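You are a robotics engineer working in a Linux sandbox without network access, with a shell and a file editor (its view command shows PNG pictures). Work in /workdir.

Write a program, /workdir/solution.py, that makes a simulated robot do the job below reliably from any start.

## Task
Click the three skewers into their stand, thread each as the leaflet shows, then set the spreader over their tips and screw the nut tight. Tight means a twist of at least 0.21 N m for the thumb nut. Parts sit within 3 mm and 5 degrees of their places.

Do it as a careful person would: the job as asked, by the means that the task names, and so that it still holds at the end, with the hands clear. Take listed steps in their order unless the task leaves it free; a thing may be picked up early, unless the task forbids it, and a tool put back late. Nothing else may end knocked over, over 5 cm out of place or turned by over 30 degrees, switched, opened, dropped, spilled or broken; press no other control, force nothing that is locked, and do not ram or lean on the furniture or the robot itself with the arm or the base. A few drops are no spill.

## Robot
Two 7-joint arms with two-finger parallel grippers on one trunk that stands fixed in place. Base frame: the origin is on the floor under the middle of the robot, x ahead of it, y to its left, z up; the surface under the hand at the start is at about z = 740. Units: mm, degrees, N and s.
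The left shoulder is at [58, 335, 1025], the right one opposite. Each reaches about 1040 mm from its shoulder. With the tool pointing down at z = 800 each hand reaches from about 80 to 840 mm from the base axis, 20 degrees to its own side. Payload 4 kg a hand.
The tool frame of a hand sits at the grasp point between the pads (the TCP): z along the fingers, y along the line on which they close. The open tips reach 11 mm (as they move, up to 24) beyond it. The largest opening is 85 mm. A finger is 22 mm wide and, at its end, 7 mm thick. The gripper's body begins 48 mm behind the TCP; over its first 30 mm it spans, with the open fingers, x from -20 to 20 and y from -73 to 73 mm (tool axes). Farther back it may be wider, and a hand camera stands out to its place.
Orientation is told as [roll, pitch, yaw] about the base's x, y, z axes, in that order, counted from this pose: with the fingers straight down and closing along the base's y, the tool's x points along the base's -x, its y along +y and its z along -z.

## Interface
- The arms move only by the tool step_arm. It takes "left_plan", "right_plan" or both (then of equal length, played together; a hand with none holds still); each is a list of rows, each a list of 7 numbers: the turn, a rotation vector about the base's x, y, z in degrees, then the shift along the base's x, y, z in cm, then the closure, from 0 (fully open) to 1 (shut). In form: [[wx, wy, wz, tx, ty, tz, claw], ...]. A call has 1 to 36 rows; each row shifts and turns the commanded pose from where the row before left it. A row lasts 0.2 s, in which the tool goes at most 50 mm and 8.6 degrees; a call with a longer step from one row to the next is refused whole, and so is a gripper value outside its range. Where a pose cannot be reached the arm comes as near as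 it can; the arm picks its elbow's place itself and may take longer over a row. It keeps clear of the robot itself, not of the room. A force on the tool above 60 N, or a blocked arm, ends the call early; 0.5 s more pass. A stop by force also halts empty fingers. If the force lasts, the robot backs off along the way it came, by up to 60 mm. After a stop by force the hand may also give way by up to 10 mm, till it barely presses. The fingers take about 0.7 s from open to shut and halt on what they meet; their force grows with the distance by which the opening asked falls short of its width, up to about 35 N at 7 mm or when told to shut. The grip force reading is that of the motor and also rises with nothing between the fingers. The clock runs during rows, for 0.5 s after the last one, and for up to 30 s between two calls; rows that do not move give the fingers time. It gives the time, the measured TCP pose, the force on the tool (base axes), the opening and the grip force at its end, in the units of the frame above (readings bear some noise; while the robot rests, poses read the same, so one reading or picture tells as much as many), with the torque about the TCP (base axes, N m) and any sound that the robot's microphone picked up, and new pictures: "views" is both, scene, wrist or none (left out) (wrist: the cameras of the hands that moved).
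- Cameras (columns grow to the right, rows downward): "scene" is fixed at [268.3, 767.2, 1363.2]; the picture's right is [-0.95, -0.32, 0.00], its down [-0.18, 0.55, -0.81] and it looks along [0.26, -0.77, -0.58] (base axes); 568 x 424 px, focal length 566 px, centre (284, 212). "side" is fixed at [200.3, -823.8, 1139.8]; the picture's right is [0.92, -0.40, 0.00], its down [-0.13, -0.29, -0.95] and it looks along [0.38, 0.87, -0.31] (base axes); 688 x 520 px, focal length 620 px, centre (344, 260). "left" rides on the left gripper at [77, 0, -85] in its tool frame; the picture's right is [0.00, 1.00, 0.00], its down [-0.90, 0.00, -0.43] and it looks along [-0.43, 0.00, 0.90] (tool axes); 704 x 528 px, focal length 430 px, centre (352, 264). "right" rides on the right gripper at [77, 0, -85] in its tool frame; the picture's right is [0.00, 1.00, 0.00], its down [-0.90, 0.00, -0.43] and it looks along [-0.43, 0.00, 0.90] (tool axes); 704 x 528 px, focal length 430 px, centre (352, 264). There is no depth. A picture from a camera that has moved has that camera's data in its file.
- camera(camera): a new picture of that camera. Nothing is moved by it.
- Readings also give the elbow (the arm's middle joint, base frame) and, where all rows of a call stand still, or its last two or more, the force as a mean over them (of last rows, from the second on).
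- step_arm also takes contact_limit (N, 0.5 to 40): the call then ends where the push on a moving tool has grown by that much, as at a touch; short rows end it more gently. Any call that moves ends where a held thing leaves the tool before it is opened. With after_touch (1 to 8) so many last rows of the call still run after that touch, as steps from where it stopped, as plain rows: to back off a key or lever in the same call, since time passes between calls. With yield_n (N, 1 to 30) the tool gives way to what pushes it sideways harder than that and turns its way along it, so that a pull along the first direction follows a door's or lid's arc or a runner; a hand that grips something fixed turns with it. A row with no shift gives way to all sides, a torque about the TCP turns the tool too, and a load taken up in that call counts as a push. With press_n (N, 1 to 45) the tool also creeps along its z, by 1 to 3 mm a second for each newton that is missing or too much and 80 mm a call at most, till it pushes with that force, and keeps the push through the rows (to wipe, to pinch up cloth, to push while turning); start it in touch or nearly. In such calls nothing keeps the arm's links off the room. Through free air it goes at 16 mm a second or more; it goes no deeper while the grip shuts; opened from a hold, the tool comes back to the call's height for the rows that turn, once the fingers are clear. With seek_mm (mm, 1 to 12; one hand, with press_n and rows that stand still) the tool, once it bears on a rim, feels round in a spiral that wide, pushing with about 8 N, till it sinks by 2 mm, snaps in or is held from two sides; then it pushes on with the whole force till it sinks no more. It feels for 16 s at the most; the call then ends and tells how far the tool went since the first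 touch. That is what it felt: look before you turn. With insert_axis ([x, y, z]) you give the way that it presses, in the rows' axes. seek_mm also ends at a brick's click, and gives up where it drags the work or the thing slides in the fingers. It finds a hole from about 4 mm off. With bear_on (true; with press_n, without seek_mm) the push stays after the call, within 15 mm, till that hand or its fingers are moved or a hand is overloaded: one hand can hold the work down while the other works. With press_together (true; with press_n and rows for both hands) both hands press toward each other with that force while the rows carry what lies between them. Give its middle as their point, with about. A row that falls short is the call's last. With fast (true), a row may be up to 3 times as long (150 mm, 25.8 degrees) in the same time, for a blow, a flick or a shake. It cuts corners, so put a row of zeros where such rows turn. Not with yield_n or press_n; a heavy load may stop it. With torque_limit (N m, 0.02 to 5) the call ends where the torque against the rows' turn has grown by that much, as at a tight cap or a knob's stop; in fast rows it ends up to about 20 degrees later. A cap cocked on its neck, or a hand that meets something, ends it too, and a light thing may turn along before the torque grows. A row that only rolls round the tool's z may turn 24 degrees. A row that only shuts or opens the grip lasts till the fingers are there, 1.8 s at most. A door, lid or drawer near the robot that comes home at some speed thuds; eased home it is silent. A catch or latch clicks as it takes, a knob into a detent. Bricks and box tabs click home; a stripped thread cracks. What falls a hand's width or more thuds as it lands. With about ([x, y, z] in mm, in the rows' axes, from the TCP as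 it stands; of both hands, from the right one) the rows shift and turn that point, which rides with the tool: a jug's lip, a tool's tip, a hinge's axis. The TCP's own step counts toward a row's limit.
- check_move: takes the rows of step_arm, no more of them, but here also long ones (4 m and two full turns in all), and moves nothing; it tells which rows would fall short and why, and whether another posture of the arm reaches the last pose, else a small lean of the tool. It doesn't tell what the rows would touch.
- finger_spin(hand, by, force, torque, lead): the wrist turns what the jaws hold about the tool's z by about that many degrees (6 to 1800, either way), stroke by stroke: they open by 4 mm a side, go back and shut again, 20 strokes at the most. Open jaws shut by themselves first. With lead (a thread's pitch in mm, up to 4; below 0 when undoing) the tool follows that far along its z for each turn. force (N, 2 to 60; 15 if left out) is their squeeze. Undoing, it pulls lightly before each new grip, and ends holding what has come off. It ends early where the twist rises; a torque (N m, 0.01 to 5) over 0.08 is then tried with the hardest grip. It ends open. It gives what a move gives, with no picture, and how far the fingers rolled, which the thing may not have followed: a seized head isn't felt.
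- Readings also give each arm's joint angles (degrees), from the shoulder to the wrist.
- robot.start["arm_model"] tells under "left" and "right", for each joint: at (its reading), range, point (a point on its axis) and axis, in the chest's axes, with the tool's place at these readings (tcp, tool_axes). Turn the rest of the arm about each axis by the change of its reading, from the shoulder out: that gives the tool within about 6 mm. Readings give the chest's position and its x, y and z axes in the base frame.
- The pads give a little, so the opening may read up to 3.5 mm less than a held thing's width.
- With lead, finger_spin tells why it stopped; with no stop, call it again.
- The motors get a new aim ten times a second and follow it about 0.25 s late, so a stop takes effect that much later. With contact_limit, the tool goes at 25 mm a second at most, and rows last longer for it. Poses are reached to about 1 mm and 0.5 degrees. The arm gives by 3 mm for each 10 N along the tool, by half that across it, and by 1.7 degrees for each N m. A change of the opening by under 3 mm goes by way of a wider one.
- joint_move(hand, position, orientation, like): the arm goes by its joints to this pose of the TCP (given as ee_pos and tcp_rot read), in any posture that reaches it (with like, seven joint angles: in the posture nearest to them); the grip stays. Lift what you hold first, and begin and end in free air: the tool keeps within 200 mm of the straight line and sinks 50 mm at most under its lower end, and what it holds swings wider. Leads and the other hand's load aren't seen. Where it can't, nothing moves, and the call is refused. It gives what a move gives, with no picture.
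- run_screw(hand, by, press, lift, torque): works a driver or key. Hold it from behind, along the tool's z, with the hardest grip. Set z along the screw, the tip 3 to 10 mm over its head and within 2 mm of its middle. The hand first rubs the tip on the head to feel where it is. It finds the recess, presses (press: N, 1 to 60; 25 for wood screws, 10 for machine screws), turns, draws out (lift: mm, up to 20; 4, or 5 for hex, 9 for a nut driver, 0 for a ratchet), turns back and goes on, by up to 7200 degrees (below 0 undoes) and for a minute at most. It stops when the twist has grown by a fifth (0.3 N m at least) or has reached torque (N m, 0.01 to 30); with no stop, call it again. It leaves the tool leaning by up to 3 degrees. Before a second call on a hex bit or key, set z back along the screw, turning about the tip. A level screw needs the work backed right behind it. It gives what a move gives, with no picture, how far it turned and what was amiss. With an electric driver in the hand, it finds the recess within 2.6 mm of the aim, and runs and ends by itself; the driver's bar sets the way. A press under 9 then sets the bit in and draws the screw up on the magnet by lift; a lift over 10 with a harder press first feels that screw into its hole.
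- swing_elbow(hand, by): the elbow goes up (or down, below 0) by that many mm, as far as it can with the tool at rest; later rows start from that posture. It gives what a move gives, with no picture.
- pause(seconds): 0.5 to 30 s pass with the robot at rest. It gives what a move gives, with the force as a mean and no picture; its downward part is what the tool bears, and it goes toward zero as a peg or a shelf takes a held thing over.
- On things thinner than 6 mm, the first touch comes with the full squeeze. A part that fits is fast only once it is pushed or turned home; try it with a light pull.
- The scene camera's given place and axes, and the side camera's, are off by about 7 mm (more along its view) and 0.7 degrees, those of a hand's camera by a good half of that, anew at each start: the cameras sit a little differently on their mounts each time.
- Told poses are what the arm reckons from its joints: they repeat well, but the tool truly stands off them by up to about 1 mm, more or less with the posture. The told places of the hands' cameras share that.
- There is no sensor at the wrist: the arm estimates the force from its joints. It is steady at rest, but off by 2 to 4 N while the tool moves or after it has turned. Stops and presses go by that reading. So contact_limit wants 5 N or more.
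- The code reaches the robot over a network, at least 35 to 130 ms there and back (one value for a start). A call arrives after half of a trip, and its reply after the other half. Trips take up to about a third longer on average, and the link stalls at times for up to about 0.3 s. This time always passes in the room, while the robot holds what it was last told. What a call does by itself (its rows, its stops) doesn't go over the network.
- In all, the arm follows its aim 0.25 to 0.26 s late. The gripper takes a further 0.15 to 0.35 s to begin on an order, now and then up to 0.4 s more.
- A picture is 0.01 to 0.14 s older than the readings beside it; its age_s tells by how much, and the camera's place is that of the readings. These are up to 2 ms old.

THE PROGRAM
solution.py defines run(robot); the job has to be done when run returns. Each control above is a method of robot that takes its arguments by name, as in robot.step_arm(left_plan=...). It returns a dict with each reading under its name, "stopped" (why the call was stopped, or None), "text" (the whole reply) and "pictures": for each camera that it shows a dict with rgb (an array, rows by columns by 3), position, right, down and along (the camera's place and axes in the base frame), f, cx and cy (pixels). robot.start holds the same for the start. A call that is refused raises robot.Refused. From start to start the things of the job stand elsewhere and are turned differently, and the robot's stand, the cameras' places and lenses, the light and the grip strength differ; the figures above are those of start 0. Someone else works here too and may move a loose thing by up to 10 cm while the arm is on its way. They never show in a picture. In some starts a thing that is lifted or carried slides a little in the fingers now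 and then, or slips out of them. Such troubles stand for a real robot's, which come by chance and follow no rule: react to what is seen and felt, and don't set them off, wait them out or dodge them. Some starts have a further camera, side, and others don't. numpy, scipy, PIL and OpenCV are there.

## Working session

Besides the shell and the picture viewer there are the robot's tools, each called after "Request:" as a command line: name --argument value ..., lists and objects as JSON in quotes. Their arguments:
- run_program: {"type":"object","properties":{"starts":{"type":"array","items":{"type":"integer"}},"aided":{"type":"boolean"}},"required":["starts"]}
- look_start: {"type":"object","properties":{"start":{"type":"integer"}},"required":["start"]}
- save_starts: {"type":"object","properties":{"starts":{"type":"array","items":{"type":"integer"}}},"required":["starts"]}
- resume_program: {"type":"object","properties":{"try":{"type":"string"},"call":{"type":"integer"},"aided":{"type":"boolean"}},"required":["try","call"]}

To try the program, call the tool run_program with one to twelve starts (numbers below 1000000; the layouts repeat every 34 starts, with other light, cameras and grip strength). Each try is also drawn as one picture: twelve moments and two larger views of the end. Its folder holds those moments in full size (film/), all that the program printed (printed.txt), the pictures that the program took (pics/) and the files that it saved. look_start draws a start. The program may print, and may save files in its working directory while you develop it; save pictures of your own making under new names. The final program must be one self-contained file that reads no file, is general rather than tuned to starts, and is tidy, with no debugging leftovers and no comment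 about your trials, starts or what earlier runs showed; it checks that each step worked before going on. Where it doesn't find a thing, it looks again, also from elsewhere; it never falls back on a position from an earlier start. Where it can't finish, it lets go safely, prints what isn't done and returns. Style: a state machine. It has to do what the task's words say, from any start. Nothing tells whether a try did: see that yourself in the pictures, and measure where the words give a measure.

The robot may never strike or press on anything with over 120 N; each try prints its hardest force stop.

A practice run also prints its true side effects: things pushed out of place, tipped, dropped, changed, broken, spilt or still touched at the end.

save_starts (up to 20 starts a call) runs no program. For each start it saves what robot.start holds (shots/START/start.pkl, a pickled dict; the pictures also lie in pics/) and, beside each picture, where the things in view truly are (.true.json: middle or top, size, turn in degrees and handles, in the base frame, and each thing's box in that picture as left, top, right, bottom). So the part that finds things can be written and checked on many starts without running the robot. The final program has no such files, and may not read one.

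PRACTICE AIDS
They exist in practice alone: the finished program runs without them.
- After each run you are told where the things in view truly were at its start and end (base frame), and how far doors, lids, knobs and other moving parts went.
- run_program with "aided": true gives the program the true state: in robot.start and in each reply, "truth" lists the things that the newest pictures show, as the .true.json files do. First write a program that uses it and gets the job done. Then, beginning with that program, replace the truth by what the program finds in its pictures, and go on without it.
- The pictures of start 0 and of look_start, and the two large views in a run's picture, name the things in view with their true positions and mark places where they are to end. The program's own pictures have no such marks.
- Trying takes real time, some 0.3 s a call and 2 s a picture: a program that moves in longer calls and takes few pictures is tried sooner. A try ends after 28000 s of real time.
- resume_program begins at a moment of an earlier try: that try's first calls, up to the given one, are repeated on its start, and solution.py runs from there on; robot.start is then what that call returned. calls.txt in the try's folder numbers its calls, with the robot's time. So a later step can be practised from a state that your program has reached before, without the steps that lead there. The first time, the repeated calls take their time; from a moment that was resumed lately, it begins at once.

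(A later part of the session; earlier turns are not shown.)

```bash
cd /workdir && cat src/p1.py src/p2.py
```

```text
"""Assembles the skewer stand: three skewers, five layers of food, the spreader and the thumb nut.

Everything is found with the two hand cameras by fitting the parts' outlines to the pictures.
Units are mm, degrees and N, in the robot's base frame.
"""
import collections
import contextlib
import copy
import functools
import itertools
from dataclasses import dataclass, field

import cv2
import numpy as np
from scipy import ndimage
from scipy.spatial.transform import Rotation

TABLE = 740.0
UP = np.array([0.0, 0.0, 1.0])
SIDES = {"left": 1, "right": -1}


# ---------------------------------------------------------------- geometry

def unit(v):
    return v / (np.linalg.norm(v, axis=-1, keepdims=True) + 1e-12)


def wrap(angle, period=360.0):
    return (angle + period / 2) % period - period / 2


def azimuth(v):
    return np.degrees(np.arctan2(v[1], v[0]))


def toward(angle):
    """Level unit vectors at the given azimuths."""
    a = np.radians(angle)
    return np.stack([np.cos(a), np.sin(a), 0 * a], -1)


def turn(rotvec):
    return Rotation.from_rotvec(rotvec, degrees=True).as_matrix()


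def rotvec_of(matrix):
    return Rotation.from_matrix(matrix).as_rotvec(degrees=True)


def angle_between(a, b):
    return np.degrees(np.arctan2(np.linalg.norm(np.cross(a, b)), np.dot(a, b)))


def swing(a, b):
    """The shortest rotation that takes direction a to direction b."""
    return turn(unit(np.cross(a, b + 1e-7)) * angle_between(a, b))


def apart(a, b):
    """Level distance between two points."""
    return float(np.hypot(a[0] - b[0], a[1] - b[1]))


def at_height(point, z):
    return np.array([point[0], point[1], z], float)


def attitude(heading, tilt):
    """Tool axes with the fingers down, leaning by tilt toward heading, the camera on that side."""
    return turn(UP * heading) @ turn([0, -tilt, 0]) @ np.diag([1.0, -1.0, -1.0])


class Frame:
    """A rigid pose: axes R (as columns) and origin p. Called on local points, it places them."""

    def __init__(self, R, p):
        self.R, self.p = np.array(R, float), np.array(p, float)

    def __call__(self, points):
        return np.asarray(points) @ self.R.T + self.p

    def __matmul__(self, other):
        return Frame(self.R @ other.R, self(other.p))

    def __add__(self, shift):
        return Frame(self.R, self.p + shift)

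    def inverse(self):
        return Frame(self.R.T, -self.R.T @ self.p)

    @property
    def axis(self):
        return self.R[:, 2]

    @property
    def yaw(self):
        return wrap(azimuth(self.R[:, 1]) - 90)

    @property
    def lean(self):
        """Angle between the z axis and the plumb line, whichever end is up."""
        return 90 - abs(90 - angle_between(self.axis, UP))


def upright(point, yaw=0.0):
    return Frame(turn(UP * yaw), point)


def levelled(pose):
    """The pose's axes with z set plumb, whichever end is up."""
    return swing(pose.axis, UP * np.copysign(1, pose.axis[2])) @ pose.R


def turn_between(a, b):
    return float(np.linalg.norm(rotvec_of(a.R @ b.R.T)))


def axes_about(z, y):
    """Axes with z along the one direction and y as near as can be to the other."""
    x = unit(np.cross(y, z))
    return np.column_stack([x, np.cross(z, x), z])


# ---------------------------------------------------------------- the hand's shape

def fingertip(opening):
    """How far the finger ends lie beyond the TCP; they swing forward as they close."""
    return np.sqrt(57.5 ** 2 - (opening / 2 - 5.6) ** 2) - 33.0


def finger_boxes(opening):
    """Both fingers and their links as boxes (x range, y range, z range) in the tool frame."""
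    y, z = opening / 2, fingertip(opening)
    one = [(11, y, y + 7.5, z - 37.5, z - 3), (8, y, y + 7.5, z - 3, z), (8, y + 7, y + 14, z - 40, z - 8),
           (20, y + 1, y + 16, -62, z - 38), (14, y + 14, y + 33, -62, z - 43)]
    return [((-x, x), (s * y0, s * y1), (z0, z1)) for x, y0, y1, z0, z1 in one for s in (1, -1)]


# ---------------------------------------------------------------- pictures

WOOD = np.exp([0.18, 0.0, -0.26])    # the colour to which each camera's table wood is balanced
WOOD_HUE = (WOOD[0] - 1) / (1 - WOOD[2])
LIGHT, RED, YELLOW = range(3)


@dataclass
class Camera:
    mount: Frame
    gain: np.ndarray = field(default_factory=lambda: np.ones(3))


class View:
    """A hand camera's picture as three layers: light, red (zero on wood and greys) and yellow."""

    def __init__(self, picture, camera, tool, opening):
        self.rgb = np.asarray(picture["rgb"])
        self.f, self.centre = picture["f"], np.array([picture["cx"], picture["cy"]]) - 0.5
        self.camera, self.tool, self.opening = camera, tool, opening
        self.develop()

    def develop(self):
        self.frame = self.tool @ self.camera.mount
        self.eye = self.frame.p
        r, g, b = (self.rgb * self.camera.gain).astype(np.float32).transpose(2, 0, 1)
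        red = r - g - WOOD_HUE * (g - b)
        red = np.where(self.rgb[..., 0] > 247, np.maximum(red, 0), red)
        red[self.rgb[..., 1] > 247] = 0
        self.layers = cv2.GaussianBlur(np.dstack([(r + g + b) / 3, red, g - b]).astype(np.float32), (0, 0), 0.7)
        self.free = np.pad(np.ones_like(self.rgb[3:-3, 3:-3, 0], np.uint8), 3)
        self.hide(*(self.tool(list(itertools.product(*box))) for box in finger_boxes(self.opening)))

    def hide(self, *bodies):
        """Leaves out of account what these convex bodies cover."""
        for vertices in bodies:
            hull = cv2.convexHull(np.int32(self.project(vertices).clip(-5000, 5000)))
            cv2.polylines(cv2.fillConvexPoly(self.free, hull, 0), [hull], True, 0, 6)
        return self

    def depth(self, points):
        return (np.asarray(points) - self.eye) @ self.frame.axis

    def project(self, points):
        local = (np.asarray(points) - self.eye) @ self.frame.R
        return self.centre + self.f * local[..., :2] / np.maximum(local[..., 2:], 1.0)

    def sample(self, pixels, image=None):
        pixels = np.float32(np.clip(pixels, -9, 9999))
        return cv2.remap(self.layers if image is None else image, pixels[..., 0], pixels[..., 1],
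                         cv2.INTER_LINEAR, borderMode=cv2.BORDER_REPLICATE)

    def shows(self, points):
        """Which points fall inside the picture and are not hidden."""
        u, v = np.moveaxis(np.rint(self.project(points)).astype(int), -1, 0)
        return self.free[v.clip(0, self.free.shape[0] - 1), u.clip(0, self.free.shape[1] - 1)] > 0

    def colours(self, points):
        """Light, and red and yellow as shares of it, at a grid of points."""
        values = self.sample(self.project(points))
        values[..., 1:] /= values[..., :1] + 20
        return values


# ---------------------------------------------------------------- fitting outlines to pictures

# How the layers change on crossing an edge inward, scaled so that a clear edge scores 1 or more.
CUES = {"dark": (-36, 0, 0), "bright": (36, 0, 0), "red": (0, 75, 0), "green": (0, -45, 0),
        "yellow": (-15, 0, 70), "any": (28, 30, 40)}


@dataclass
class Fit:
    pose: Frame
    support: float = 0.0    # the share of the visible outline that lies on an edge
    exposure: float = 0.0    # the share of the outline that is visible

    @property
    def merit(self):
        """The support, with hidden stretches counting neither for nor against."""
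        return 0.4 + (self.support - 0.4) * self.exposure


def edge_score(change, cue):
    change = change * np.float32(CUES[cue])
    return np.linalg.norm(change, axis=2) if cue == "any" else change.sum(2)


def trace(view, points, tangents, cue, reach):
    """Looks across an outline, reach mm to both sides, for the picture's edge.

    Seen from the camera, an outline runs anticlockwise round its inside. Gives the outward
    normals, the edge's offsets along them, its strengths and the size of a pixel.
    """
    normals = unit(np.cross(points - view.eye, tangents))
    pixels = view.project(points)
    along = unit(view.project(points + 0.1 * tangents) - pixels)
    across = np.stack([-along[:, 1], along[:, 0]], 1)
    size = 0.1 / np.maximum(((view.project(points + 0.1 * normals) - pixels) * across).sum(1), 1e-3)
    width = np.maximum(reach / size, 1.5)[:, None]
    half = int(2 * min(width.max(), 60)) + 3
    steps = np.arange(-half, half + 1) / 2
    profile = view.sample(pixels[:, None] + steps[:, None] * across[:, None])
    profile /= profile[..., :1].mean(1, keepdims=True) + 30
    score, steps = edge_score(profile[:, :-2] - profile[:, 2:], cue), steps[1:-1]
    peak = (score[:, 1:-1] >= score[:, :-2]) & (score[:, 1:-1] > score[:, 2:]) & (abs(steps[1:-1]) <= width)
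    rated = peak * np.sqrt(score[:, 1:-1].clip(0)) * np.exp(-(steps[1:-1] / width) ** 2)
    rows, best = np.arange(len(points)), rated.argmax(1)
    before, top, after = score[rows, best], score[rows, best + 1], score[rows, best + 2]
    offset = steps[best + 1] + 0.25 * (after - before) / np.maximum(2 * top - before - after, 1e-6)
    found = rated[rows, best] > 0
    return normals, np.where(found, offset * size, 0), np.where(found, top, 0), size


def fit(views, outline, start, freedom, reaches=(5, 4, 2.5, 1.5, 1, 0.6), axes=np.eye(3)):
    """The pose near start at which the outline lies best on the edges of all views.

    outline(eye) lists (points, tangents, cue) in the part's frame. freedom is the expected
    error of start: three shifts and three turns, along the given axes.
    """
    scaled = np.kron(np.eye(2), axes) / freedom
    pose, stiffness = start, scaled @ scaled.T
    for reach in reaches:
        found, count = [], 0
        for index, view in enumerate(views):
            for points, tangents, cue in outline(pose.inverse()(view.eye)):
                points, tangents = pose(points), tangents @ pose.R.T
                seen, count = view.shows(points), count + len(points)
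                if seen.any():
                    normals, *edge = trace(view, points[seen], tangents[seen], cue, reach)
                    levers = np.radians(np.cross(points[seen] - pose.p, normals))
                    found.append(np.column_stack([normals, levers, *edge, np.full(len(normals), index)]))
        if not found:
            return Fit(pose)
        table = np.vstack(found)
        slopes, (offset, strength, size, source) = table[:, :6], table[:, 6:].T
        gone, step = np.r_[pose.p - start.p, rotvec_of(pose.R @ start.R.T)], np.zeros(6)
        for tolerance in (1.0, 0.5, 0.3, 0.3):
            miss = (offset - slopes @ step) / np.maximum(tolerance * reach, 0.6 * size)
            weight = strength.clip(0, 1) ** 2 / (1 + miss ** 2) ** 2 / (size ** 2 + 0.05)
            normal = slopes.T @ (slopes * weight[:, None]) + stiffness
            step = np.linalg.solve(normal, slopes.T @ (weight * offset) - stiffness @ gone)
        pose = Frame(turn(step[3:]) @ pose.R, pose.p + step[:3])
    on_edge = (2 * strength - 1).clip(0, 1) * np.exp(-((offset - slopes @ step) / (0.5 + size)) ** 2)
    supports = [on_edge[source == i].sum() / max((source == i).sum(), 12) for i in range(len(views))]
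    return Fit(pose, np.mean(supports), len(table) / count)


def best_fit(views, outline, starts, freedom, reach=5.0, axes=np.eye(3)):
    """Tries several starts roughly and refines the most promising ones."""
    rough = [fit(views, outline, s, freedom, (reach, 0.6 * reach, 1.5), axes) for s in starts]
    rough.sort(key=lambda f: -f.merit)
    fine = [fit(views, outline, f.pose, freedom, (2, 1.2, 0.7), axes) for f in rough[:2]]
    return max(fine, key=lambda f: f.merit)


def likeliest(view, outline, poses, reach, count):
    """Those of many poses whose outlines, shifted level by up to reach mm, meet the most edges."""
    span, fits = np.arange(-reach, reach + 1, 1.8), []
    shifts = np.array(list(itertools.product(span, span, [0])))
    for pose in poses:
        offsets, scores = (view.project(pose.p + shifts) - view.project(pose.p))[:, None], []
        for points, tangents, cue in outline(pose.inverse()(view.eye)):
            points = pose(points[::2])
            outward = 1.4 * unit(np.cross(points - view.eye, tangents[::2] @ pose.R.T))
            inner, outer = (view.sample(view.project(points + way * outward) + offsets) for way in (-1, 1))
            score = edge_score((inner - outer) / (inner + outer + 60)[..., :1] / 3, cue).clip(0, 1)
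            scores.append(np.where(view.sample(view.project(points) + offsets, view.free), score, 0.4))
        support = np.hstack(scores).mean(1)
        fits.append(Fit(pose + shifts[support.argmax()], support.max()))
    return [f.pose for f in sorted(fits, key=lambda f: -f.support)[:count]]


def line(a, b, count):
    points = np.linspace(a, b, count)
    return points, np.tile(unit(points[-1] - points[0]), (count, 1))


def loop(points):
    return points, unit(np.roll(points, -1, 0) - np.roll(points, 1, 0))


def circle(centre, radius, count=24):
    return loop(np.asarray(centre) + radius * toward(np.arange(count) * 360 / count))


def join(curves, cue):
    return np.vstack([c[0] for c in curves]), np.vstack([c[1] for c in curves]), cue


def silhouette(vertices, eye, count=64):
    """The outline of a convex body as seen from eye."""
    axes = swing(UP, unit(eye - vertices.mean(0)))
    local = (vertices - eye) @ axes
    flat = 1000 * local[:, :2] / -local[:, 2:]
    order = cv2.convexHull(np.float32(flat), returnPoints=False)[:, 0]
    order = np.append(order, order[0])
    way = np.r_[0, np.cumsum(np.linalg.norm(np.diff(flat[order], axis=0), axis=1))]
    stations = np.arange(count) * way[-1] / count
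    return loop(np.column_stack([np.interp(stations, way, c) for c in vertices[order].T]))


# ---------------------------------------------------------------- calibration

def pad_outline(opening):
    """The edges of the two finger pads that a hand's own camera sees, in the tool frame."""
    y, z = opening / 2, fingertip(opening)
    dark = [((-11, y, z - 35), (-11, y, z - 7)), ((-5, y, z), (5, y, z)),
            ((9.5, y + 1.5, z - 1.7), (9.5, y + 5.5, z - 1.7))]
    bright = [((11, y + 1.4, z - 36), (11, y + 1.4, z - 6)), ((11, y + 6.5, z - 16), (11, y + 6.5, z - 36)),
              ((11, y + 6, z - 37.5), (11, y + 2, z - 37.5))]
    mirror = np.array([1, -1, 1])
    edges = [join([line(*ends, 14) for a, b in lines for ends in ((b, a), (mirror * a, mirror * b))], cue)
             for lines, cue in ((dark, "dark"), (bright, "bright"))]
    return lambda eye: edges


def calibrate(camera, views):
    """Balances a camera's colours on the table and finds its true mount from the open fingers."""
    pixels = np.vstack([cv2.blur(v.rgb, (3, 3))[::4, ::4].reshape(-1, 3) for v in views]).astype(float)
    pixels = pixels[(pixels[:, 1] > 80) & (pixels.max(1) < 245) & (pixels[:, 0] > 1.12 * pixels[:, 2])]
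    camera.gain = WOOD / np.median(pixels / pixels[:, 1:2], 0)
    from_tool = [copy.copy(v) for v in views]
    for view in from_tool:
        view.tool = upright(np.zeros(3))
        view.develop()
        view.free[3:-3, 3:-3] = 1
    outline = pad_outline(views[0].opening)
    starts = [upright(camera.mount.R @ shift) for shift in itertools.product((-7, 0, 7), repeat=3)]
    rough = max((fit(from_tool, outline, s, [9, 9, 9, 0.05, 0.05, 0.05], (7, 5, 3, 2, 1, 0.5)) for s in starts),
                key=lambda f: f.support)
    best = fit(from_tool, outline, rough.pose, [9, 9, 9, 2, 2, 2], (0.8, 0.5, 0.3, 0.3))
    if best.support < 0.7:
        return False
    camera.mount = best.pose.inverse() @ camera.mount
    for view in views:
        view.develop()
    return True
```

```bash
cd /workdir && cat src/p3.py
```

```text
# ---------------------------------------------------------------- the parts

AROUND = np.arange(0.0, 360.0, 10.0)
SOCKETS = 52 * toward(np.array([0.0, 120.0, 240.0]))    # in the frame of the stand, and of the spreader
SOCKET_TOP, SOCKET_FLOOR, SHOULDER, STUD_TOP = 28.0, 7.5, 128.0, 155.0
SKEWER_LENGTH, SKEWER_POINT = 129.0, 13.0
SKEWER_TIP = SOCKET_FLOOR + SKEWER_LENGTH
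SKEWER_ENDS = np.array([-UP, UP]) * SKEWER_LENGTH / 2
BLOCK_HOLES = np.array([[-42.0, 0, 14], [0, 0, 14], [42, 0, 14]])
BLOCK_DEPTH = 24.0


def body(section, profile):
    """Vertices of a solid: the section's radii, drawn in by each (inset, height) of the profile."""
    radii = np.broadcast_to(section, AROUND.shape)
    return np.vstack([(radii - inset)[:, None] * toward(AROUND) + UP * z for inset, z in profile])


def rounded(height, radius):
    return [(radius * (1 - np.cos(a)), side * (height / 2 - radius + radius * np.sin(a)))
            for a in np.radians([0, 20, 40, 65, 90]) for side in (1, -1)]


def squircle(half):
    return half / (abs(toward(AROUND)) ** 4.8).sum(1) ** (1 / 4.8)


def facing(curve, eye):
    """A level loop drawn on a part's top, moved to its underside when the eye is there."""
    points, tangents = curve
    return (points, tangents) if eye[2] > 0 else (points * [1, 1, -1], -tangents)


def solid_outline(vertices, cue, mouth_height):
    """The silhouette of a convex part with two like faces, and the mouth of its hole."""
    mouth = loop(circle(UP * mouth_height, 3.85, 16)[0][::-1])

    def outline(eye):
        rim = silhouette(vertices * [1, 1, np.copysign(1, eye[2])], eye)
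        return [join([rim] + [facing(mouth, eye)] * int(abs(unit(eye)[2]) > 0.4), cue)]
    return outline


def flanks(foot, radius, low, high, eye, count):
    """Both edges of an upright round rod between two heights."""
    side = radius * unit(np.cross(UP, eye - foot))
    return [line(foot + side + low * UP, foot + side + high * UP, count),
            line(foot - side + high * UP, foot - side + low * UP, count)]


def shaft_outline(low, high):
    """The stretch of a skewer between two heights over its middle."""
    return lambda eye: [join(flanks(np.zeros(3), 2.5, low, high, eye, 36), "any")]


def shrimp_outline(eye):
    """The shrimp is a flattened tube, curled round its hole and tapering from head to tail."""
    rays = unit(eye / SHRIMP_SQUASH - SHRIMP_SPINE)
    out = SHRIMP_GIRTH * unit(np.cross(np.gradient(SHRIMP_SPINE, axis=0), rays))
    onward, arc = np.cross(rays, out), np.radians([[25], [50], [75]])
    head, tail = (SHRIMP_SPINE[i] + out[i] * np.cos(arc) + stretch * onward[i] * np.sin(arc)
                  for i, stretch in ((0, -0.9), (-1, 1.0)))
    back = np.vstack([head[::-1], SHRIMP_SPINE + out, tail]) * SHRIMP_SQUASH
    belly = (SHRIMP_SPINE - out)[-6:3:-2] * SHRIMP_SQUASH
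    return [(curve, unit(np.gradient(curve, axis=0)), cue) for curve, cue in ((back, "red"), (belly, "any"))]


def nut_outline(eye):
    rings = ((8, 13.7), (8, 4.2)) if eye[2] > 0 else ((-2.8, 14.5), (-8, 9), (-8, 4.2))
    collar = flanks(np.zeros(3), 9, -7.7, -5.5, eye, 8) if abs(unit(eye)[2]) < 0.35 else []
    return [(*silhouette(KNURL, eye, 40), "yellow"), join([circle(UP * z, r, 28) for z, r in rings] + collar, "any")]


def block_outline(eye):
    return [(*silhouette(BLOCK_BODY, eye, 40), "any"), (*silhouette(BLOCK_BODY[1::2], eye, 40), "any"),
            join([circle(hole, 3.2, 10) for hole in BLOCK_HOLES], "dark")]


def spreader_outline(eye):
    hub, level = (UP * 7.5, UP * -3.7) if eye[2] > 0 else (UP * -7.5, UP * -7.3)
    curves = [circle(hub, 11.0), circle(hub, 4.15, 12)]
    for ring, out in zip(SOCKETS, unit(SOCKETS)):
        side = 4.3 * np.cross(UP, out)
        rim = circle(ring + level, 8.5)
        clear = (rim[0] - ring) @ out > -6
        curves += [(rim[0][clear], rim[1][clear]), circle(ring + level, 3.3, 10),
                   line(18 * out - side + level, 42 * out - side + level, 8),
                   line(42 * out + side + level, 18 * out + side + level, 8)]
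    return [join(curves, "any")]


def stand_outline(done, dressed=False):
    """The stand after these steps: dish, post, bare sockets and skewers; if dressed, the topmost parts too."""
    tops = {step.socket: step for step in done if step.kind is not SKEWER}
    bare = [join([circle(SOCKETS[i] + UP * SOCKET_TOP, 9.3)], "bright") for i in range(3) if i not in tops]

    def outline(eye):
        rods = flanks(np.zeros(3), 6.5, 30, SHOULDER - 3, eye, 12)
        for i in (step.socket for step in done if step.kind is SKEWER):
            covered = tops[i].seat.p[2] + tops[i].kind.height / 2 if i in tops else SOCKET_TOP
            rods += flanks(SOCKETS[i], 2.5, covered + 2, SKEWER_TIP - SKEWER_POINT, eye, 10)
        parts = [(top.seat(points), tangents @ top.seat.R.T, cue) for top in tops.values() if dressed
                 for points, tangents, cue in top.kind.outline(top.seat.inverse()(eye))]
        return [(*silhouette(DISH, eye, 140), "dark"), join(rods, "dark")] + bare + parts
    return outline


@dataclass(eq=False)
class Kind:
    """A kind of loose part, described about its middle with its hole along z."""
    name: str
    width: float    # between the pads
    height: float
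    period: float    # the turn about z after which it looks the same; 0 for a round part
    shape: np.ndarray
    outline: object
    colour: object = None    # tells from (light, red, yellow) where the part may be
    mark: tuple = (11, 26)    # radius of its coloured patch, and of a ring that is clear of that colour
    mark_at: tuple = (0, 0, 0)
    bites: tuple = ()    # how far the pads may reach below its middle, best first


DISH = np.vstack([circle(UP * z, 85, 120)[0] for z in (0.5, 14)])
STAND_PARTS = [body(6.5, [(0, 6), (0, SHOULDER)]), body(4, [(0, SHOULDER), (0, STUD_TOP)])] + [
    body(9.5, [(0, 6), (0, SOCKET_TOP)]) + socket for socket in SOCKETS]
BLOCK_BODY = np.array(list(itertools.product((-62, 62), (-24, 24), (-14, 14))), float)
SAUSAGE_BODY = body(16.1, rounded(21, 2.7))
PEPPER_BODY = body(squircle(15.7), rounded(10, 1.8))
ONION_SKIN = body(squircle(14.3), [(0, 5)])
TOMATO_BODY = body(14.4, [(4.2 * (z / 12) ** 2 + 0.4 * (z / 12) ** 4, z) for z in range(-12, 13, 2)])
SHRIMP_GIRTH, SHRIMP_CURL = (np.interp(np.linspace(0, 5, 36), range(6), knots)[:, None] for knots in (
    (8.5, 8.5, 8.2, 7.7, 6.5, 3.8), (12.6, 13.2, 12.3, 11.8, 10.8, 10.5)))
SHRIMP_SQUASH = np.array([1, 1, 0.765])
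SHRIMP_SPINE = SHRIMP_CURL * toward(np.linspace(-4, 295.5, 36)) + UP * (SHRIMP_GIRTH - 8.25)
SHRIMP_BODY = body(np.interp(AROUND, (0, 56, 176, 236, 300, 320, 345), (21, 21.7, 19.5, 17.3, 14, 15, 21)), rounded(13, 5))
KNURL = body(14.4, [(0, 6.5), (0, -2.8)])
SPREADER_BODY = np.vstack([np.r_[body(12, [(0, 7.5)]), body(8.5, [(0, -7.5)]) + ring] for ring in SOCKETS])
SPREADER_ARMS = [np.array(list(itertools.product(range(18, 37, 3), (-4.3, 4.3), (-7.5, -3.5)))) @ turn(UP * a) for a in (0, 120, 240)]

SAUSAGE = Kind("sausage", 33.5, 21, 0, SAUSAGE_BODY, solid_outline(SAUSAGE_BODY, "red", 9.4),
               lambda l, r, y: (r > 0.07) & (r < 0.5) & (y < 0.14) & (y > -0.02), mark_at=(0, 0, 10), bites=(8.5, 6, 3.5))
PEPPER = Kind("pepper", 32, 10, 90, PEPPER_BODY, solid_outline(PEPPER_BODY, "green", 3.8),
              lambda l, r, y: (r < -0.05) & (r < -y), bites=(4.6, 3.2, 1.8, 0))
SHRIMP = Kind("shrimp", 40, 13, 360, SHRIMP_BODY, shrimp_outline,
              lambda l, r, y: (r > 0.15) & (r < 0.85) & (y > 0.2), (4.5, 24), (2.5, -8.5, 0), bites=(7.1, 5.7, 4.4, 3))
ONION = Kind("onion", 30, 13, 90, body(squircle(15), rounded(13, 2)), solid_outline(ONION_SKIN, "red", 5),
             lambda l, r, y: (r > 0.1) & (y < -0.03), mark_at=(0, 0, 5), bites=(5.6, 4, 2.5, 1))
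TOMATO = Kind("tomato", 28.4, 24, 0, TOMATO_BODY, solid_outline(TOMATO_BODY, "red", 12.1),
              lambda l, r, y: (r > 0.75) & (y > 0.1), bites=(9, 7, 5))
NUT = Kind("nut", 28.9, 16, 0, body(14.3, [(0, 8), (0, -8)]), nut_outline,
           lambda l, r, y: (y > 0.4) & (r > -0.9 * y) & (r < 0.15), mark_at=(0, 0, 4), bites=(3.5, 1.5))
SPREADER = Kind("spreader", 24, 15, 120, SPREADER_BODY, spreader_outline,
                lambda l, r, y: (abs(r) < 0.08) & (y < 0.12), (10, 28), (0, 0, 7), bites=(2, 0.5))
BLOCK = Kind("block", 44, 28, 180, BLOCK_BODY, block_outline,
             lambda l, r, y: (r > 0.03) & (r < 0.25) & (y > 0.2), (45, 85))
SKEWER = Kind("skewer", 4.8, SKEWER_LENGTH, 0, body(2.5, [(0, z) for z in np.linspace(-64.5, 64.5, 9)]),
              shaft_outline(-44, 46))
LAYERS = (SAUSAGE, PEPPER, SHRIMP, ONION, TOMATO)    # the leaflet's order, from the bottom up


@dataclass(eq=False)
class Thing:
    kind: Kind
    pose: Frame
    merit: float = 1.0

    @property
    def vertices(self):
        return self.pose(self.kind.shape)

    @property
    def convex_parts(self):
        return np.split(self.vertices, 3 if self.kind is SPREADER else 1)

    @property
    def rise(self):
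        """How far the top lies over the middle."""
        return self.vertices[:, 2].max() - self.pose.p[2]

    def overlaps(self, other):
        return apart(self.pose.p, other.pose.p) < 20


@dataclass(eq=False)
class Step:
    kind: Kind
    seat: Frame    # where the part is to end, in the frame of the stand
    socket: int = None

    def is_met_by(self, pose):
        askew = wrap(pose.yaw - self.seat.yaw, self.kind.period) if self.kind is SPREADER else 0
        return abs(pose.p[2] - self.seat.p[2]) < 4 and abs(askew) < 4.5


def list_steps():
    steps = [Step(SKEWER, upright(SOCKETS[i] + UP * (SKEWER_TIP - SKEWER_LENGTH / 2)), i) for i in range(3)]
    level = SOCKET_TOP
    for kind in LAYERS:
        steps += [Step(kind, upright(SOCKETS[i] + UP * (level + kind.height / 2), 120 * i - 90), i) for i in range(3)]
        level += kind.height
    return steps + [Step(SPREADER, upright(UP * (SHOULDER + SPREADER.height / 2))),
                    Step(NUT, upright(UP * (SHOULDER + SPREADER.height + NUT.height / 2)))]


STEPS = list_steps()


# ---------------------------------------------------------------- finding things on the table

CELL = 1.5
CORNER = np.array([180.0, -620.0])
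GRID = np.dstack([*np.meshgrid(np.arange(CORNER[0], 1040, CELL), np.arange(CORNER[1], 620, CELL), indexing="ij")])
GRID = np.dstack([GRID, np.full(GRID.shape[:2], TABLE)])
BOARD, DISH_FLOOR = 6.0, 8.0


def cells(points):
    index = np.rint((np.asarray(points)[..., :2] - CORNER) / CELL).astype(int)
    return index[..., 0].clip(0, GRID.shape[0] - 1), index[..., 1].clip(0, GRID.shape[1] - 1)


def disc(radius, hollow=0.0):
    span = np.arange(-int(radius / CELL), int(radius / CELL) + 1) * CELL
    distance = np.hypot(*np.meshgrid(span, span))
    return np.uint8((distance <= radius) & (distance >= hollow))


def bar(angle, radius, hollow=0.0):
    """The cells of a disc that lie on the line through its middle at this azimuth."""
    cover = disc(radius, hollow)
    offsets = np.indices(cover.shape).transpose(1, 2, 0) - len(cover) // 2
    return cover * (abs(offsets @ toward(angle + 90)[:2]) <= 0.5)


def share(mask, kernel):
    return cv2.filter2D(np.float32(mask), -1, np.float32(kernel / kernel.sum()))


def regions(mask, opening, least_area):
    """Contours of the mask's large patches, once everything thinner than the opening is gone."""
    mask = cv2.morphologyEx(np.uint8(mask), cv2.MORPH_OPEN, disc(opening / 2))
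    contours = cv2.findContours(mask, cv2.RETR_EXTERNAL, cv2.CHAIN_APPROX_NONE)[0]
    return [c for c in contours if cv2.contourArea(c) * CELL ** 2 > least_area]


def filled(polygon):
    return cv2.fillPoly(np.zeros(GRID.shape[:2], np.uint8), [np.int32(np.rint(polygon))], 1) > 0


def mosaic(views):
    """The table from above as (light, red, yellow), and where it was seen."""
    total, weights = 0, 1e-30
    for view in views:
        ground = GRID + UP * BOARD
        burnt = view.sample(view.project(ground), view.rgb).max(2) > 247
        nearness = np.exp(-np.linalg.norm(GRID[..., :2] - view.eye[:2], axis=2) / 40)
        weight = (view.shows(ground) * nearness * np.where(burnt, 0.003, 1))[..., None]
        total, weights = total + view.colours(ground) * weight, weights + weight
    return cv2.GaussianBlur(total / weights, (0, 0), 0.7).transpose(2, 0, 1), weights[..., 0] > 1e-20


def find_boards(views, red, yellow):
    """Corners of the cutting boards, whose wood is yellower than the table's."""
    corners = np.array([[150, 57, 0], [-150, 57, 0], [-150, -57, 0], [150, -57, 0]], float)
    edges = [join([line(a, b, 30) for a, b in zip(corners, np.roll(corners, -1, 0))], "yellow")]
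    wood = (yellow > 0.15) & (yellow < 0.37) & (abs(red + 0.04) < 0.07)
    evidence = np.float32(wood * ((yellow - np.median(yellow[wood]) - 0.03) / 0.02).clip(-1, 1))[::2, ::2]
    span = np.arange(-60, 61) * 2 * CELL
    offsets = np.dstack([*np.meshgrid(span, span, indexing="ij"), np.zeros((121, 121))])
    scores = []
    for yaw in range(0, 180, 3):
        beyond = (abs(offsets @ turn(UP * yaw)) - corners[0])[..., :2].max(2)
        scores.append(share(evidence, beyond < 0) - 0.5 * share(evidence, (beyond > 0) & (beyond < 12)))
    scores, boards = np.array(scores), []
    while scores.max() > 0.4 and len(boards) < 2:
        k, i, j = np.unravel_index(scores.argmax(), scores.shape)
        start = upright(GRID[2 * i, 2 * j] + UP * BOARD, 3 * k)
        boards.append(fit(views, lambda eye: edges, start, [4, 4, 0.01, 0.01, 0.01, 2]).pose(corners))
        scores[:, (abs(start.inverse()(GRID[::2, ::2])) - 1.8 * corners[0])[..., :2].max(2) < 0] = 0
    return boards


def within(point, radius):
    return np.linalg.norm(GRID[..., :2] - point[:2], axis=2) < radius


def fit_stand(view, done, pose):
    """The best fit of the stand about a pose and at any turn, or None."""
    for radius, fan in ((14, 20), (0, 120), (5, 10)):
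        starts = [upright(pose.p + radius * (k / 18) ** 0.5 * toward(137.5 * k), pose.yaw + wrap(k * 7 / 18 * fan, fan))
                  for k in range(18)]
        found = best_fit([view], stand_outline(done, dressed=True), starts, [4, 4, 0.3, 0.02, 0.02, 3], 4)
        pose = upright(at_height(found.pose.p, TABLE), found.pose.yaw)
    return found if found.support > 0.48 and view.shows(pose(DISH)).mean() > 0.35 else None


def find_stand(views, done):
    """The fit of the stand, found by way of its dark dish; None if the views do not show it."""
    (light, red, yellow), seen = mosaic(views)
    dark = seen & (light < 0.62 * np.percentile(light[seen], 60)) & (abs(yellow) < 0.1) & (abs(red) < 0.15)
    wood = seen & (yellow > 0.13) & (abs(red) < 0.1)
    roundness = share(dark, disc(82)) - share(wood, disc(82)) - share(dark, disc(105, 90))
    dish = GRID[np.unravel_index(roundness.argmax(), seen.shape)]
    return fit_stand(min(views, key=lambda v: apart(v.eye, dish) - 500 * v.shows(DISH + dish).mean()), done, upright(dish))


class Terrain:
    """Heights over the table of what is not handled: boards, tray, cloth, leaflets and the like."""
< truncated lines 311-359 >
...inside = np.nonzero(allowed[::8, ::8] & view.shows(GRID[::8, ::8]))
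    return tuple(slice(max(8 * min(i, default=0) - 60, 0), 8 * max(i, default=0) + 60) for i in inside)


def spot(view, kinds, terrain, allowed, expected=()):
    """The parts of these kinds that a view shows within the allowed cells, by their colour or where they are expected.

    Parts of the first kind are also known when they have tumbled.
    """
    window = window_of(view, allowed)
    level = GRID[window] + UP * 14
    seen, colours = view.shows(level), view.colours(level).transpose(2, 0, 1)
    things = []
    for kind in kinds:
        mask = seen & kind.colour(*colours)
        score = share(mask, disc(kind.mark[0])) - share(mask, disc(kind.mark[1] + 5, kind.mark[1]))
        score = cv2.GaussianBlur(score, (0, 0), 2)
        peaks = (score > 0.3) & (score == ndimage.maximum_filter(score, 21)) & allowed[window]
        points = list(level[peaks][np.argsort(-score[peaks])[:12]])
        marks = (thing.pose(kind.mark_at) for thing in expected if thing.kind is kind)
        points += [m for m in marks if allowed[cells(m)] and view.shows(m) and all(apart(m, p) > 5 for p in points)]
        for point in points:
            starts = functools.partial(resting_poses, view, kind, point, terrain)
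            found = best_fit([view], kind.outline, starts(), [6, 6, 0.4, 1, 1, 20], 5 if kind is BLOCK else 3)
            if found.support < 0.85 and kind is kinds[0]:
                tipped = best_fit([view], kind.outline, starts(tumbled=True), [6, 6, 1, 15, 15, 20], 3)
                tipped.support -= 0.08
                found = max(found, tipped, key=lambda f: f.support)
            if found.merit > 0.56 and found.exposure > 0.45:
                things.append(Thing(kind, found.pose, found.merit))
    return things


def tones(view, points):
    """Light, red and yellow at a grid of points, in steps that are plain to see."""
    light, red, yellow = view.colours(points).transpose(2, 0, 1)
    return np.dstack([np.log(light + 20) / 0.25, red / 0.2, yellow / 0.1])


def ridge(middle, left, right):
    """From 0 to 1, how far the middle tone stands out from those to both of its sides."""
    contrast = ((middle - left) * (middle - right)).sum(2).clip(0)
    return contrast / (contrast + 0.4)


def greyness(tone):
    return (3 - abs(tone * np.float32([0, 3.3, 1.7])).max(2)).clip(0.5, 1)


def spot_fallen_skewers(view, allowed):
    """Where skewers may lie about: thin grey lines of the right length."""
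    window = window_of(view, allowed)
    level, scores = GRID[window] + UP * 12, []
    tone = tones(view, level)
    weight = view.shows(level) * greyness(tone)
    for angle in range(0, 180, 3):
        step = np.int32(np.rint(6 / CELL * toward(angle + 90)[:2]))
        marks = weight * ridge(tone, np.roll(tone, step, (0, 1)), np.roll(tone, -step, (0, 1)))
        scores.append(share(marks, bar(angle, 62)) - share(marks, bar(angle, 100, 72)))
    score, angles = np.max(scores, 0), 3 * np.argmax(scores, 0)
    peaks = (score > 0.35) & (score == ndimage.maximum_filter(score, 41)) & allowed[window]
    return [Thing(SKEWER, Frame(swing(UP, toward(angle)), point), support)
            for point, angle, support in zip(level[peaks], angles[peaks], score[peaks])]


def distinct(things):
    """Keeps the clearest sighting of each spot."""
    kept = []
    for thing in sorted(things, key=lambda t: -t.merit):
        if not any(thing.overlaps(other) for other in kept):
            kept.append(thing)
    return kept


def measure(views, thing, terrain):
    """A loose part's exact pose from close views, the last of which counts most; None if it is not there."""
    kind, pose = thing.kind, thing.pose
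    uneven = np.ptp(terrain.heights[cells(pose(1.2 * kind.shape))]) > 2
    if kind is not BLOCK and (uneven or pose.lean > 5 or thing.merit < 0.8):
        starts = [pose] + [Frame(turn(toward(a) * 16) @ levelled(pose), pose.p) for a in range(0, 360, 90)]
        for view in views if pose.lean > 5 or thing.merit < 0.8 else ():
            starts += resting_poses(view, kind, pose(kind.mark_at), terrain, tumbled=True)
        pose = best_fit(views, kind.outline, starts, [5, 5, 4, 12, 12, 15], 4).pose
    if pose.lean < (3 if kind in (SPREADER, NUT) else 7 if uneven or kind is not SAUSAGE else 15):
        near = terrain.ground[cells(circle(pose.p, 5, 8)[0])]
        height = TABLE + near[abs(pose.p[2] - kind.height / 2 - TABLE - near).argmin()] + kind.height / 2
        height = height if pose.p[2] < height + 4 else pose.p[2]
        pose = Frame(levelled(pose), at_height(pose.p, height))
    found = fit(views[-1:], kind.outline, pose, [3, 3, 0.01, 0.01, 0.01, 10], (4, 3, 2, 1, 0.6))
    return found.pose if found.support > 0.45 else None


def rod_between(foot, point):
    return Frame(swing(UP, point - foot), (foot + point) / 2)


def rod_evidence(views, middles, axes, along):
    """For each of some rods, how clearly the views show a thin grey line at these distances along it."""
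    points, marks = middles[:, None] + along[:, None] * axes[:, None], []
    for view in views:
        side = 4.5 * unit(np.cross(axes, middles - view.eye))[:, None]
        middle, left, right = (tones(view, points + way * side) for way in (0, 1, -1))
        marks.append(np.where(view.shows(points), greyness(middle) * ridge(middle, left, right), 0.35))
    return np.mean(marks, (0, 2))


def end_match(views, pose):
    """How well the views show a skewer's blunt foot and its tapering point near the ends of a pose."""
    heights = np.r_[np.linspace(-64.5, -52, 10), np.linspace(53, 65.5, 10)]
    flank = np.column_stack([heights, np.interp(heights, [52, 66], [2.5, 0.5])])
    sole = np.array([[-65.7, -1.2], [-65.7, 0], [-65.7, 1.2]])
    shifts, total = np.dstack(np.mgrid[-7:7.1:0.5, -1:1.1:0.25]), 0

    def edge(view, points, step):
        plane = np.array([pose.axis, unit(np.cross(pose.axis, pose.p - view.eye))])
        points = pose.p + (shifts.reshape(-1, 1, 2) + points) @ plane
        change = np.linalg.norm(tones(view, points + step @ plane) - tones(view, points - step @ plane), axis=2)
        return np.where(view.shows(points), change / (change + 2), 0.15).reshape(*shifts.shape[:2], -1)

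    for view in views:
        sides = np.sqrt(edge(view, flank, [0, 0.7]) * edge(view, flank * [1, -1], [0, 0.7]))
        foot = sides[..., :10].sum(2) + edge(view, sole, [0.7, 0]).sum(2)
        total += foot.max(1) + sides[..., 10:].sum(2).max(1)
    return total.max()


def settled(ends, terrain):
    """A rod's ends, each raised or lowered by a few mm so that it rests on the terrain."""
    shares = np.linspace([1, 0], [0, 1], 65)
    sunk = TABLE + terrain.heights[cells(shares @ ends)] + SKEWER.width / 2 - shares @ ends[:, 2]
    lifts = np.array(list(itertools.product(np.arange(-2.5, 3.1, 0.25), repeat=2)))
    return ends + UP * lifts[(lifts.sum(1) + 10 * (sunk - lifts @ shares.T).max(1).clip(0)).argmin(), :, None]


def measure_fallen(views, guess, terrain):
    """A fallen skewer's pose, by an ever narrower search round a guess; None if there is none."""
    ends, random = guess(SKEWER_ENDS), np.random.default_rng(0)
    for spread in (16, 12, 8, 5, 3, 2, 1.2, 0.7):
        count = int(300 * spread) + 300
        ends = np.resize(ends, (count, 2, 3)) + random.normal(0, spread, (count, 2, 3)) * [1, 1, 2]
        ends[..., 2] = TABLE + abs(ends[..., 2] - TABLE)
        axes = unit(ends[:, 1] - ends[:, 0])
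        middles = ends.mean(1) + axes * random.normal(0, 3, (count, 1))
        score = rod_evidence(views, middles, axes, np.linspace(-64, 64, int(60 / spread) + 20))
        best = np.argsort(-score)[:count // 60]
        ends = middles[best, None] + axes[best, None] * SKEWER_ENDS[:, 2:]
    beyond = rod_evidence(views, middles[best], axes[best], np.r_[-95:-70, 70:95])
    if score.max() < 0.5 or score.max() - beyond.mean() < 0.3:
        return None
    ends = np.median(ends, 0)
    ends = max(ends, ends[::-1], key=lambda pair: end_match(views, rod_between(*pair)))
    return rod_between(*settled(ends, terrain))


def measure_held(view, thing):
    """A part's exact pose between the fingers, where it may have slid or swung; None if it is not seen."""
    kind, pose = thing.kind, thing.pose
    axes = axes_about(pose.axis, view.tool.R[:, 1])
    twists = range(-36, 37, 4 if kind is SPREADER else 18) if kind.period else (0,)
    starts = [Frame(turn(pose.axis * twist) @ pose.R, pose.p) for twist in twists]
    kept = best_fit([view], kind.outline, starts, [3, 1, 0.02, 0.02, 0.02, 8], 4, axes)
    starts = [Frame(turn(axes[:, 1] * pitch) @ kept.pose.R, kept.pose.p - UP * sag)
              for pitch in (0, -25, 25) for sag in (0, 6)]
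    slid = best_fit([view], kind.outline, starts, [4, 1, 4, 0.02, 12, 8], 4, axes)
    found = slid if slid.support > kept.support + 0.07 else kept
    return found.pose if found.support > 0.45 else None


class Scene:
    """What is known of the table: the terrain, the stand with the steps done, and the loose parts."""

    def __init__(self, terrain, stand):
        self.terrain, self.stand = terrain, stand
        self.done, self.loose = [], []
        self.block, self.full_holes = None, {0, 1, 2}

    def skewer_in(self, hole):
        return Thing(SKEWER, upright(self.block.pose(BLOCK_HOLES[hole]) + UP * (SKEWER_LENGTH / 2 - BLOCK_DEPTH)))

    def things(self):
        return self.loose + ([self.block, *map(self.skewer_in, self.full_holes)] if self.block else [])

    def assembly(self):
        fitted = [part for step in self.done for part in Thing(step.kind, step.seat).convex_parts]
        return [self.stand(part) for part in STAND_PARTS + fitted]

    def solids(self, but=None):
        """The vertices of every part that stands on the terrain."""
        others = [t for t in self.things() if not (but and t.kind is but.kind and apart(t.pose.p, but.pose.p) < 5)]
        return self.assembly() + [thing.vertices for thing in others]

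    def remove(self, thing):
        if thing in self.loose:
            self.loose.remove(thing)
        elif thing.kind is SKEWER:
            self.full_holes = {hole for hole in self.full_holes if not thing.overlaps(self.skewer_in(hole))}

    def review(self, views, area):
        """Replaces what is remembered of an area by what the views show there."""
        allowed, expected, seen = area & ~self.terrain.foreign, [t for t in self.loose if t.merit > 0.68], []
        kinds = dict.fromkeys([step.kind for step in STEPS[len(self.done):] if step.kind is not SKEWER] + [BLOCK])
        for view in views:
            view.hide(*self.assembly())
            seen += spot(view, list(kinds), self.terrain, allowed, expected)
            self.loose = [t for t in self.loose if not (area[cells(t.vertices)] & view.shows(t.vertices)).all()]
        self.loose = [old for old in self.loose if not any(old.overlaps(new) for new in seen)]
        self.loose += distinct(thing for thing in seen if thing.kind is not BLOCK)
        for block in distinct(thing for thing in seen if thing.kind is BLOCK)[:1]:
            if self.block and abs(wrap(block.pose.yaw - self.block.pose.yaw)) > 90:
                block.pose = upright(block.pose.p, block.pose.yaw + 180)
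            self.block = block

    def stray_skewers(self, views):
        """Notes skewers that have slipped back into the block, and gives the likeliest places of the missing ones."""
        if len(self.done) + len(self.full_holes) >= 3:
            return []
        for view, hole in itertools.product(views, range(3) if self.block else ()):
            pose = self.skewer_in(hole).pose
            if view.shows(pose(SKEWER.shape)).mean() > 0.6 and angle_between(view.eye - pose.p, UP) > 15:
                if best_fit([view], shaft_outline(-38, 50), [pose], [2, 2, 0.01, 2, 2, 0.01], 3).support > 0.45:
                    self.full_holes.add(hole)
        for view in views:
            view.hide(*(self.skewer_in(hole).vertices for hole in self.full_holes))
        allowed = cv2.erode(np.uint8(within(self.stand.p, 380) & ~self.terrain.foreign), disc(6)) > 0
        return [lead.pose for lead in distinct(t for view in views for t in spot_fallen_skewers(view, allowed))[:2]]

    def sight_stand(self, view):
        """The stand's pose as a view shows it, or None. It is loose on the table and may have moved or turned."""
        old = self.stand
        kept = best_fit([view], stand_outline(self.done, dressed=True), [old], [4, 4, 0.3, 0.02, 0.02, 0.02])
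        moved = fit_stand(view, self.done, old) or find_stand([view], self.done)
        if not moved:
            return None
        change = wrap(moved.pose.yaw - old.yaw, 120)
        credible = moved.merit > kept.merit + 0.015 if abs(change) > 2.5 else len(self.done) <= 3
        pose = upright(moved.pose.p, old.yaw + change * credible)
        fine = fit([view], stand_outline(self.done), pose, [2, 2, 0.3, 0.02, 0.02, 0.02], (1.5, 1, 0.6))
        return upright(at_height(fine.pose.p, TABLE), pose.yaw)

    def track_stand(self, view):
        pose = self.sight_stand(view)
        if pose:
            self.stand = pose
            self.terrain.place_dish(pose.p)
        return pose is not None


def measure_skewer(view, scene, pose, tool):
    """A held skewer's pose from the other hand's view, which is tied to the stand; None if it is not seen."""
    stand = scene.sight_stand(view)
    if not stand:
        return None
    offset, axes = stand.p - scene.stand.p, axes_about(pose.axis, tool.R[:, 1])
    pads = pose.inverse()(tool([0, 0, 24]))[2]
    pivot = pose([0, 0, pads]) + offset
    starts = [Frame(R, pivot + axes[:, 0] * shift - pads * R[:, 2])
              for R in (turn(axes[:, 1] * lean) @ pose.R for lean in (0, -4, 4, -9, 9)) for shift in (0, -4, 4)]
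    found = best_fit([view], shaft_outline(-62, pads - 14), starts, [5, 0.01, 0.01, 0.01, 4, 0.01], 2.5, axes)
    return found.pose + -offset if found.support > 0.45 else None


def find_seated(view, scene, step):
    """The pose, in the stand's frame, of a step's part if the view shows it on its rod or in its socket; else None."""
    kind, stand = step.kind, scene.sight_stand(view) or scene.stand
    seat = stand @ step.seat
    yaws = np.arange(0, kind.period, 5 if kind is SPREADER else 30) if kind.period else [0]
    lifts = (0, 4, 8) if kind in (SPREADER, NUT) else (0,)
    starts = [upright(seat.p + UP * lift, seat.yaw + yaw) for yaw in yaws for lift in lifts]
    found = best_fit([view], kind.outline, starts, [1.5, 1.5, 2, 1, 1, 15], 3)
    if kind in LAYERS:
        top = found.pose(circle(UP * (kind.height / 2 - 1), 9.5, 36)[0])
        seen = found.support > 0.45 and kind.colour(*view.colours(top[None]).T).mean() > 0.05
    else:
        seen = found.support > 0.55 and -4 < found.pose.p[2] - seat.p[2] < max(lifts) + 4
    return stand.inverse() @ found.pose if seen and apart(found.pose.p, seat.p) < 5 else None
```

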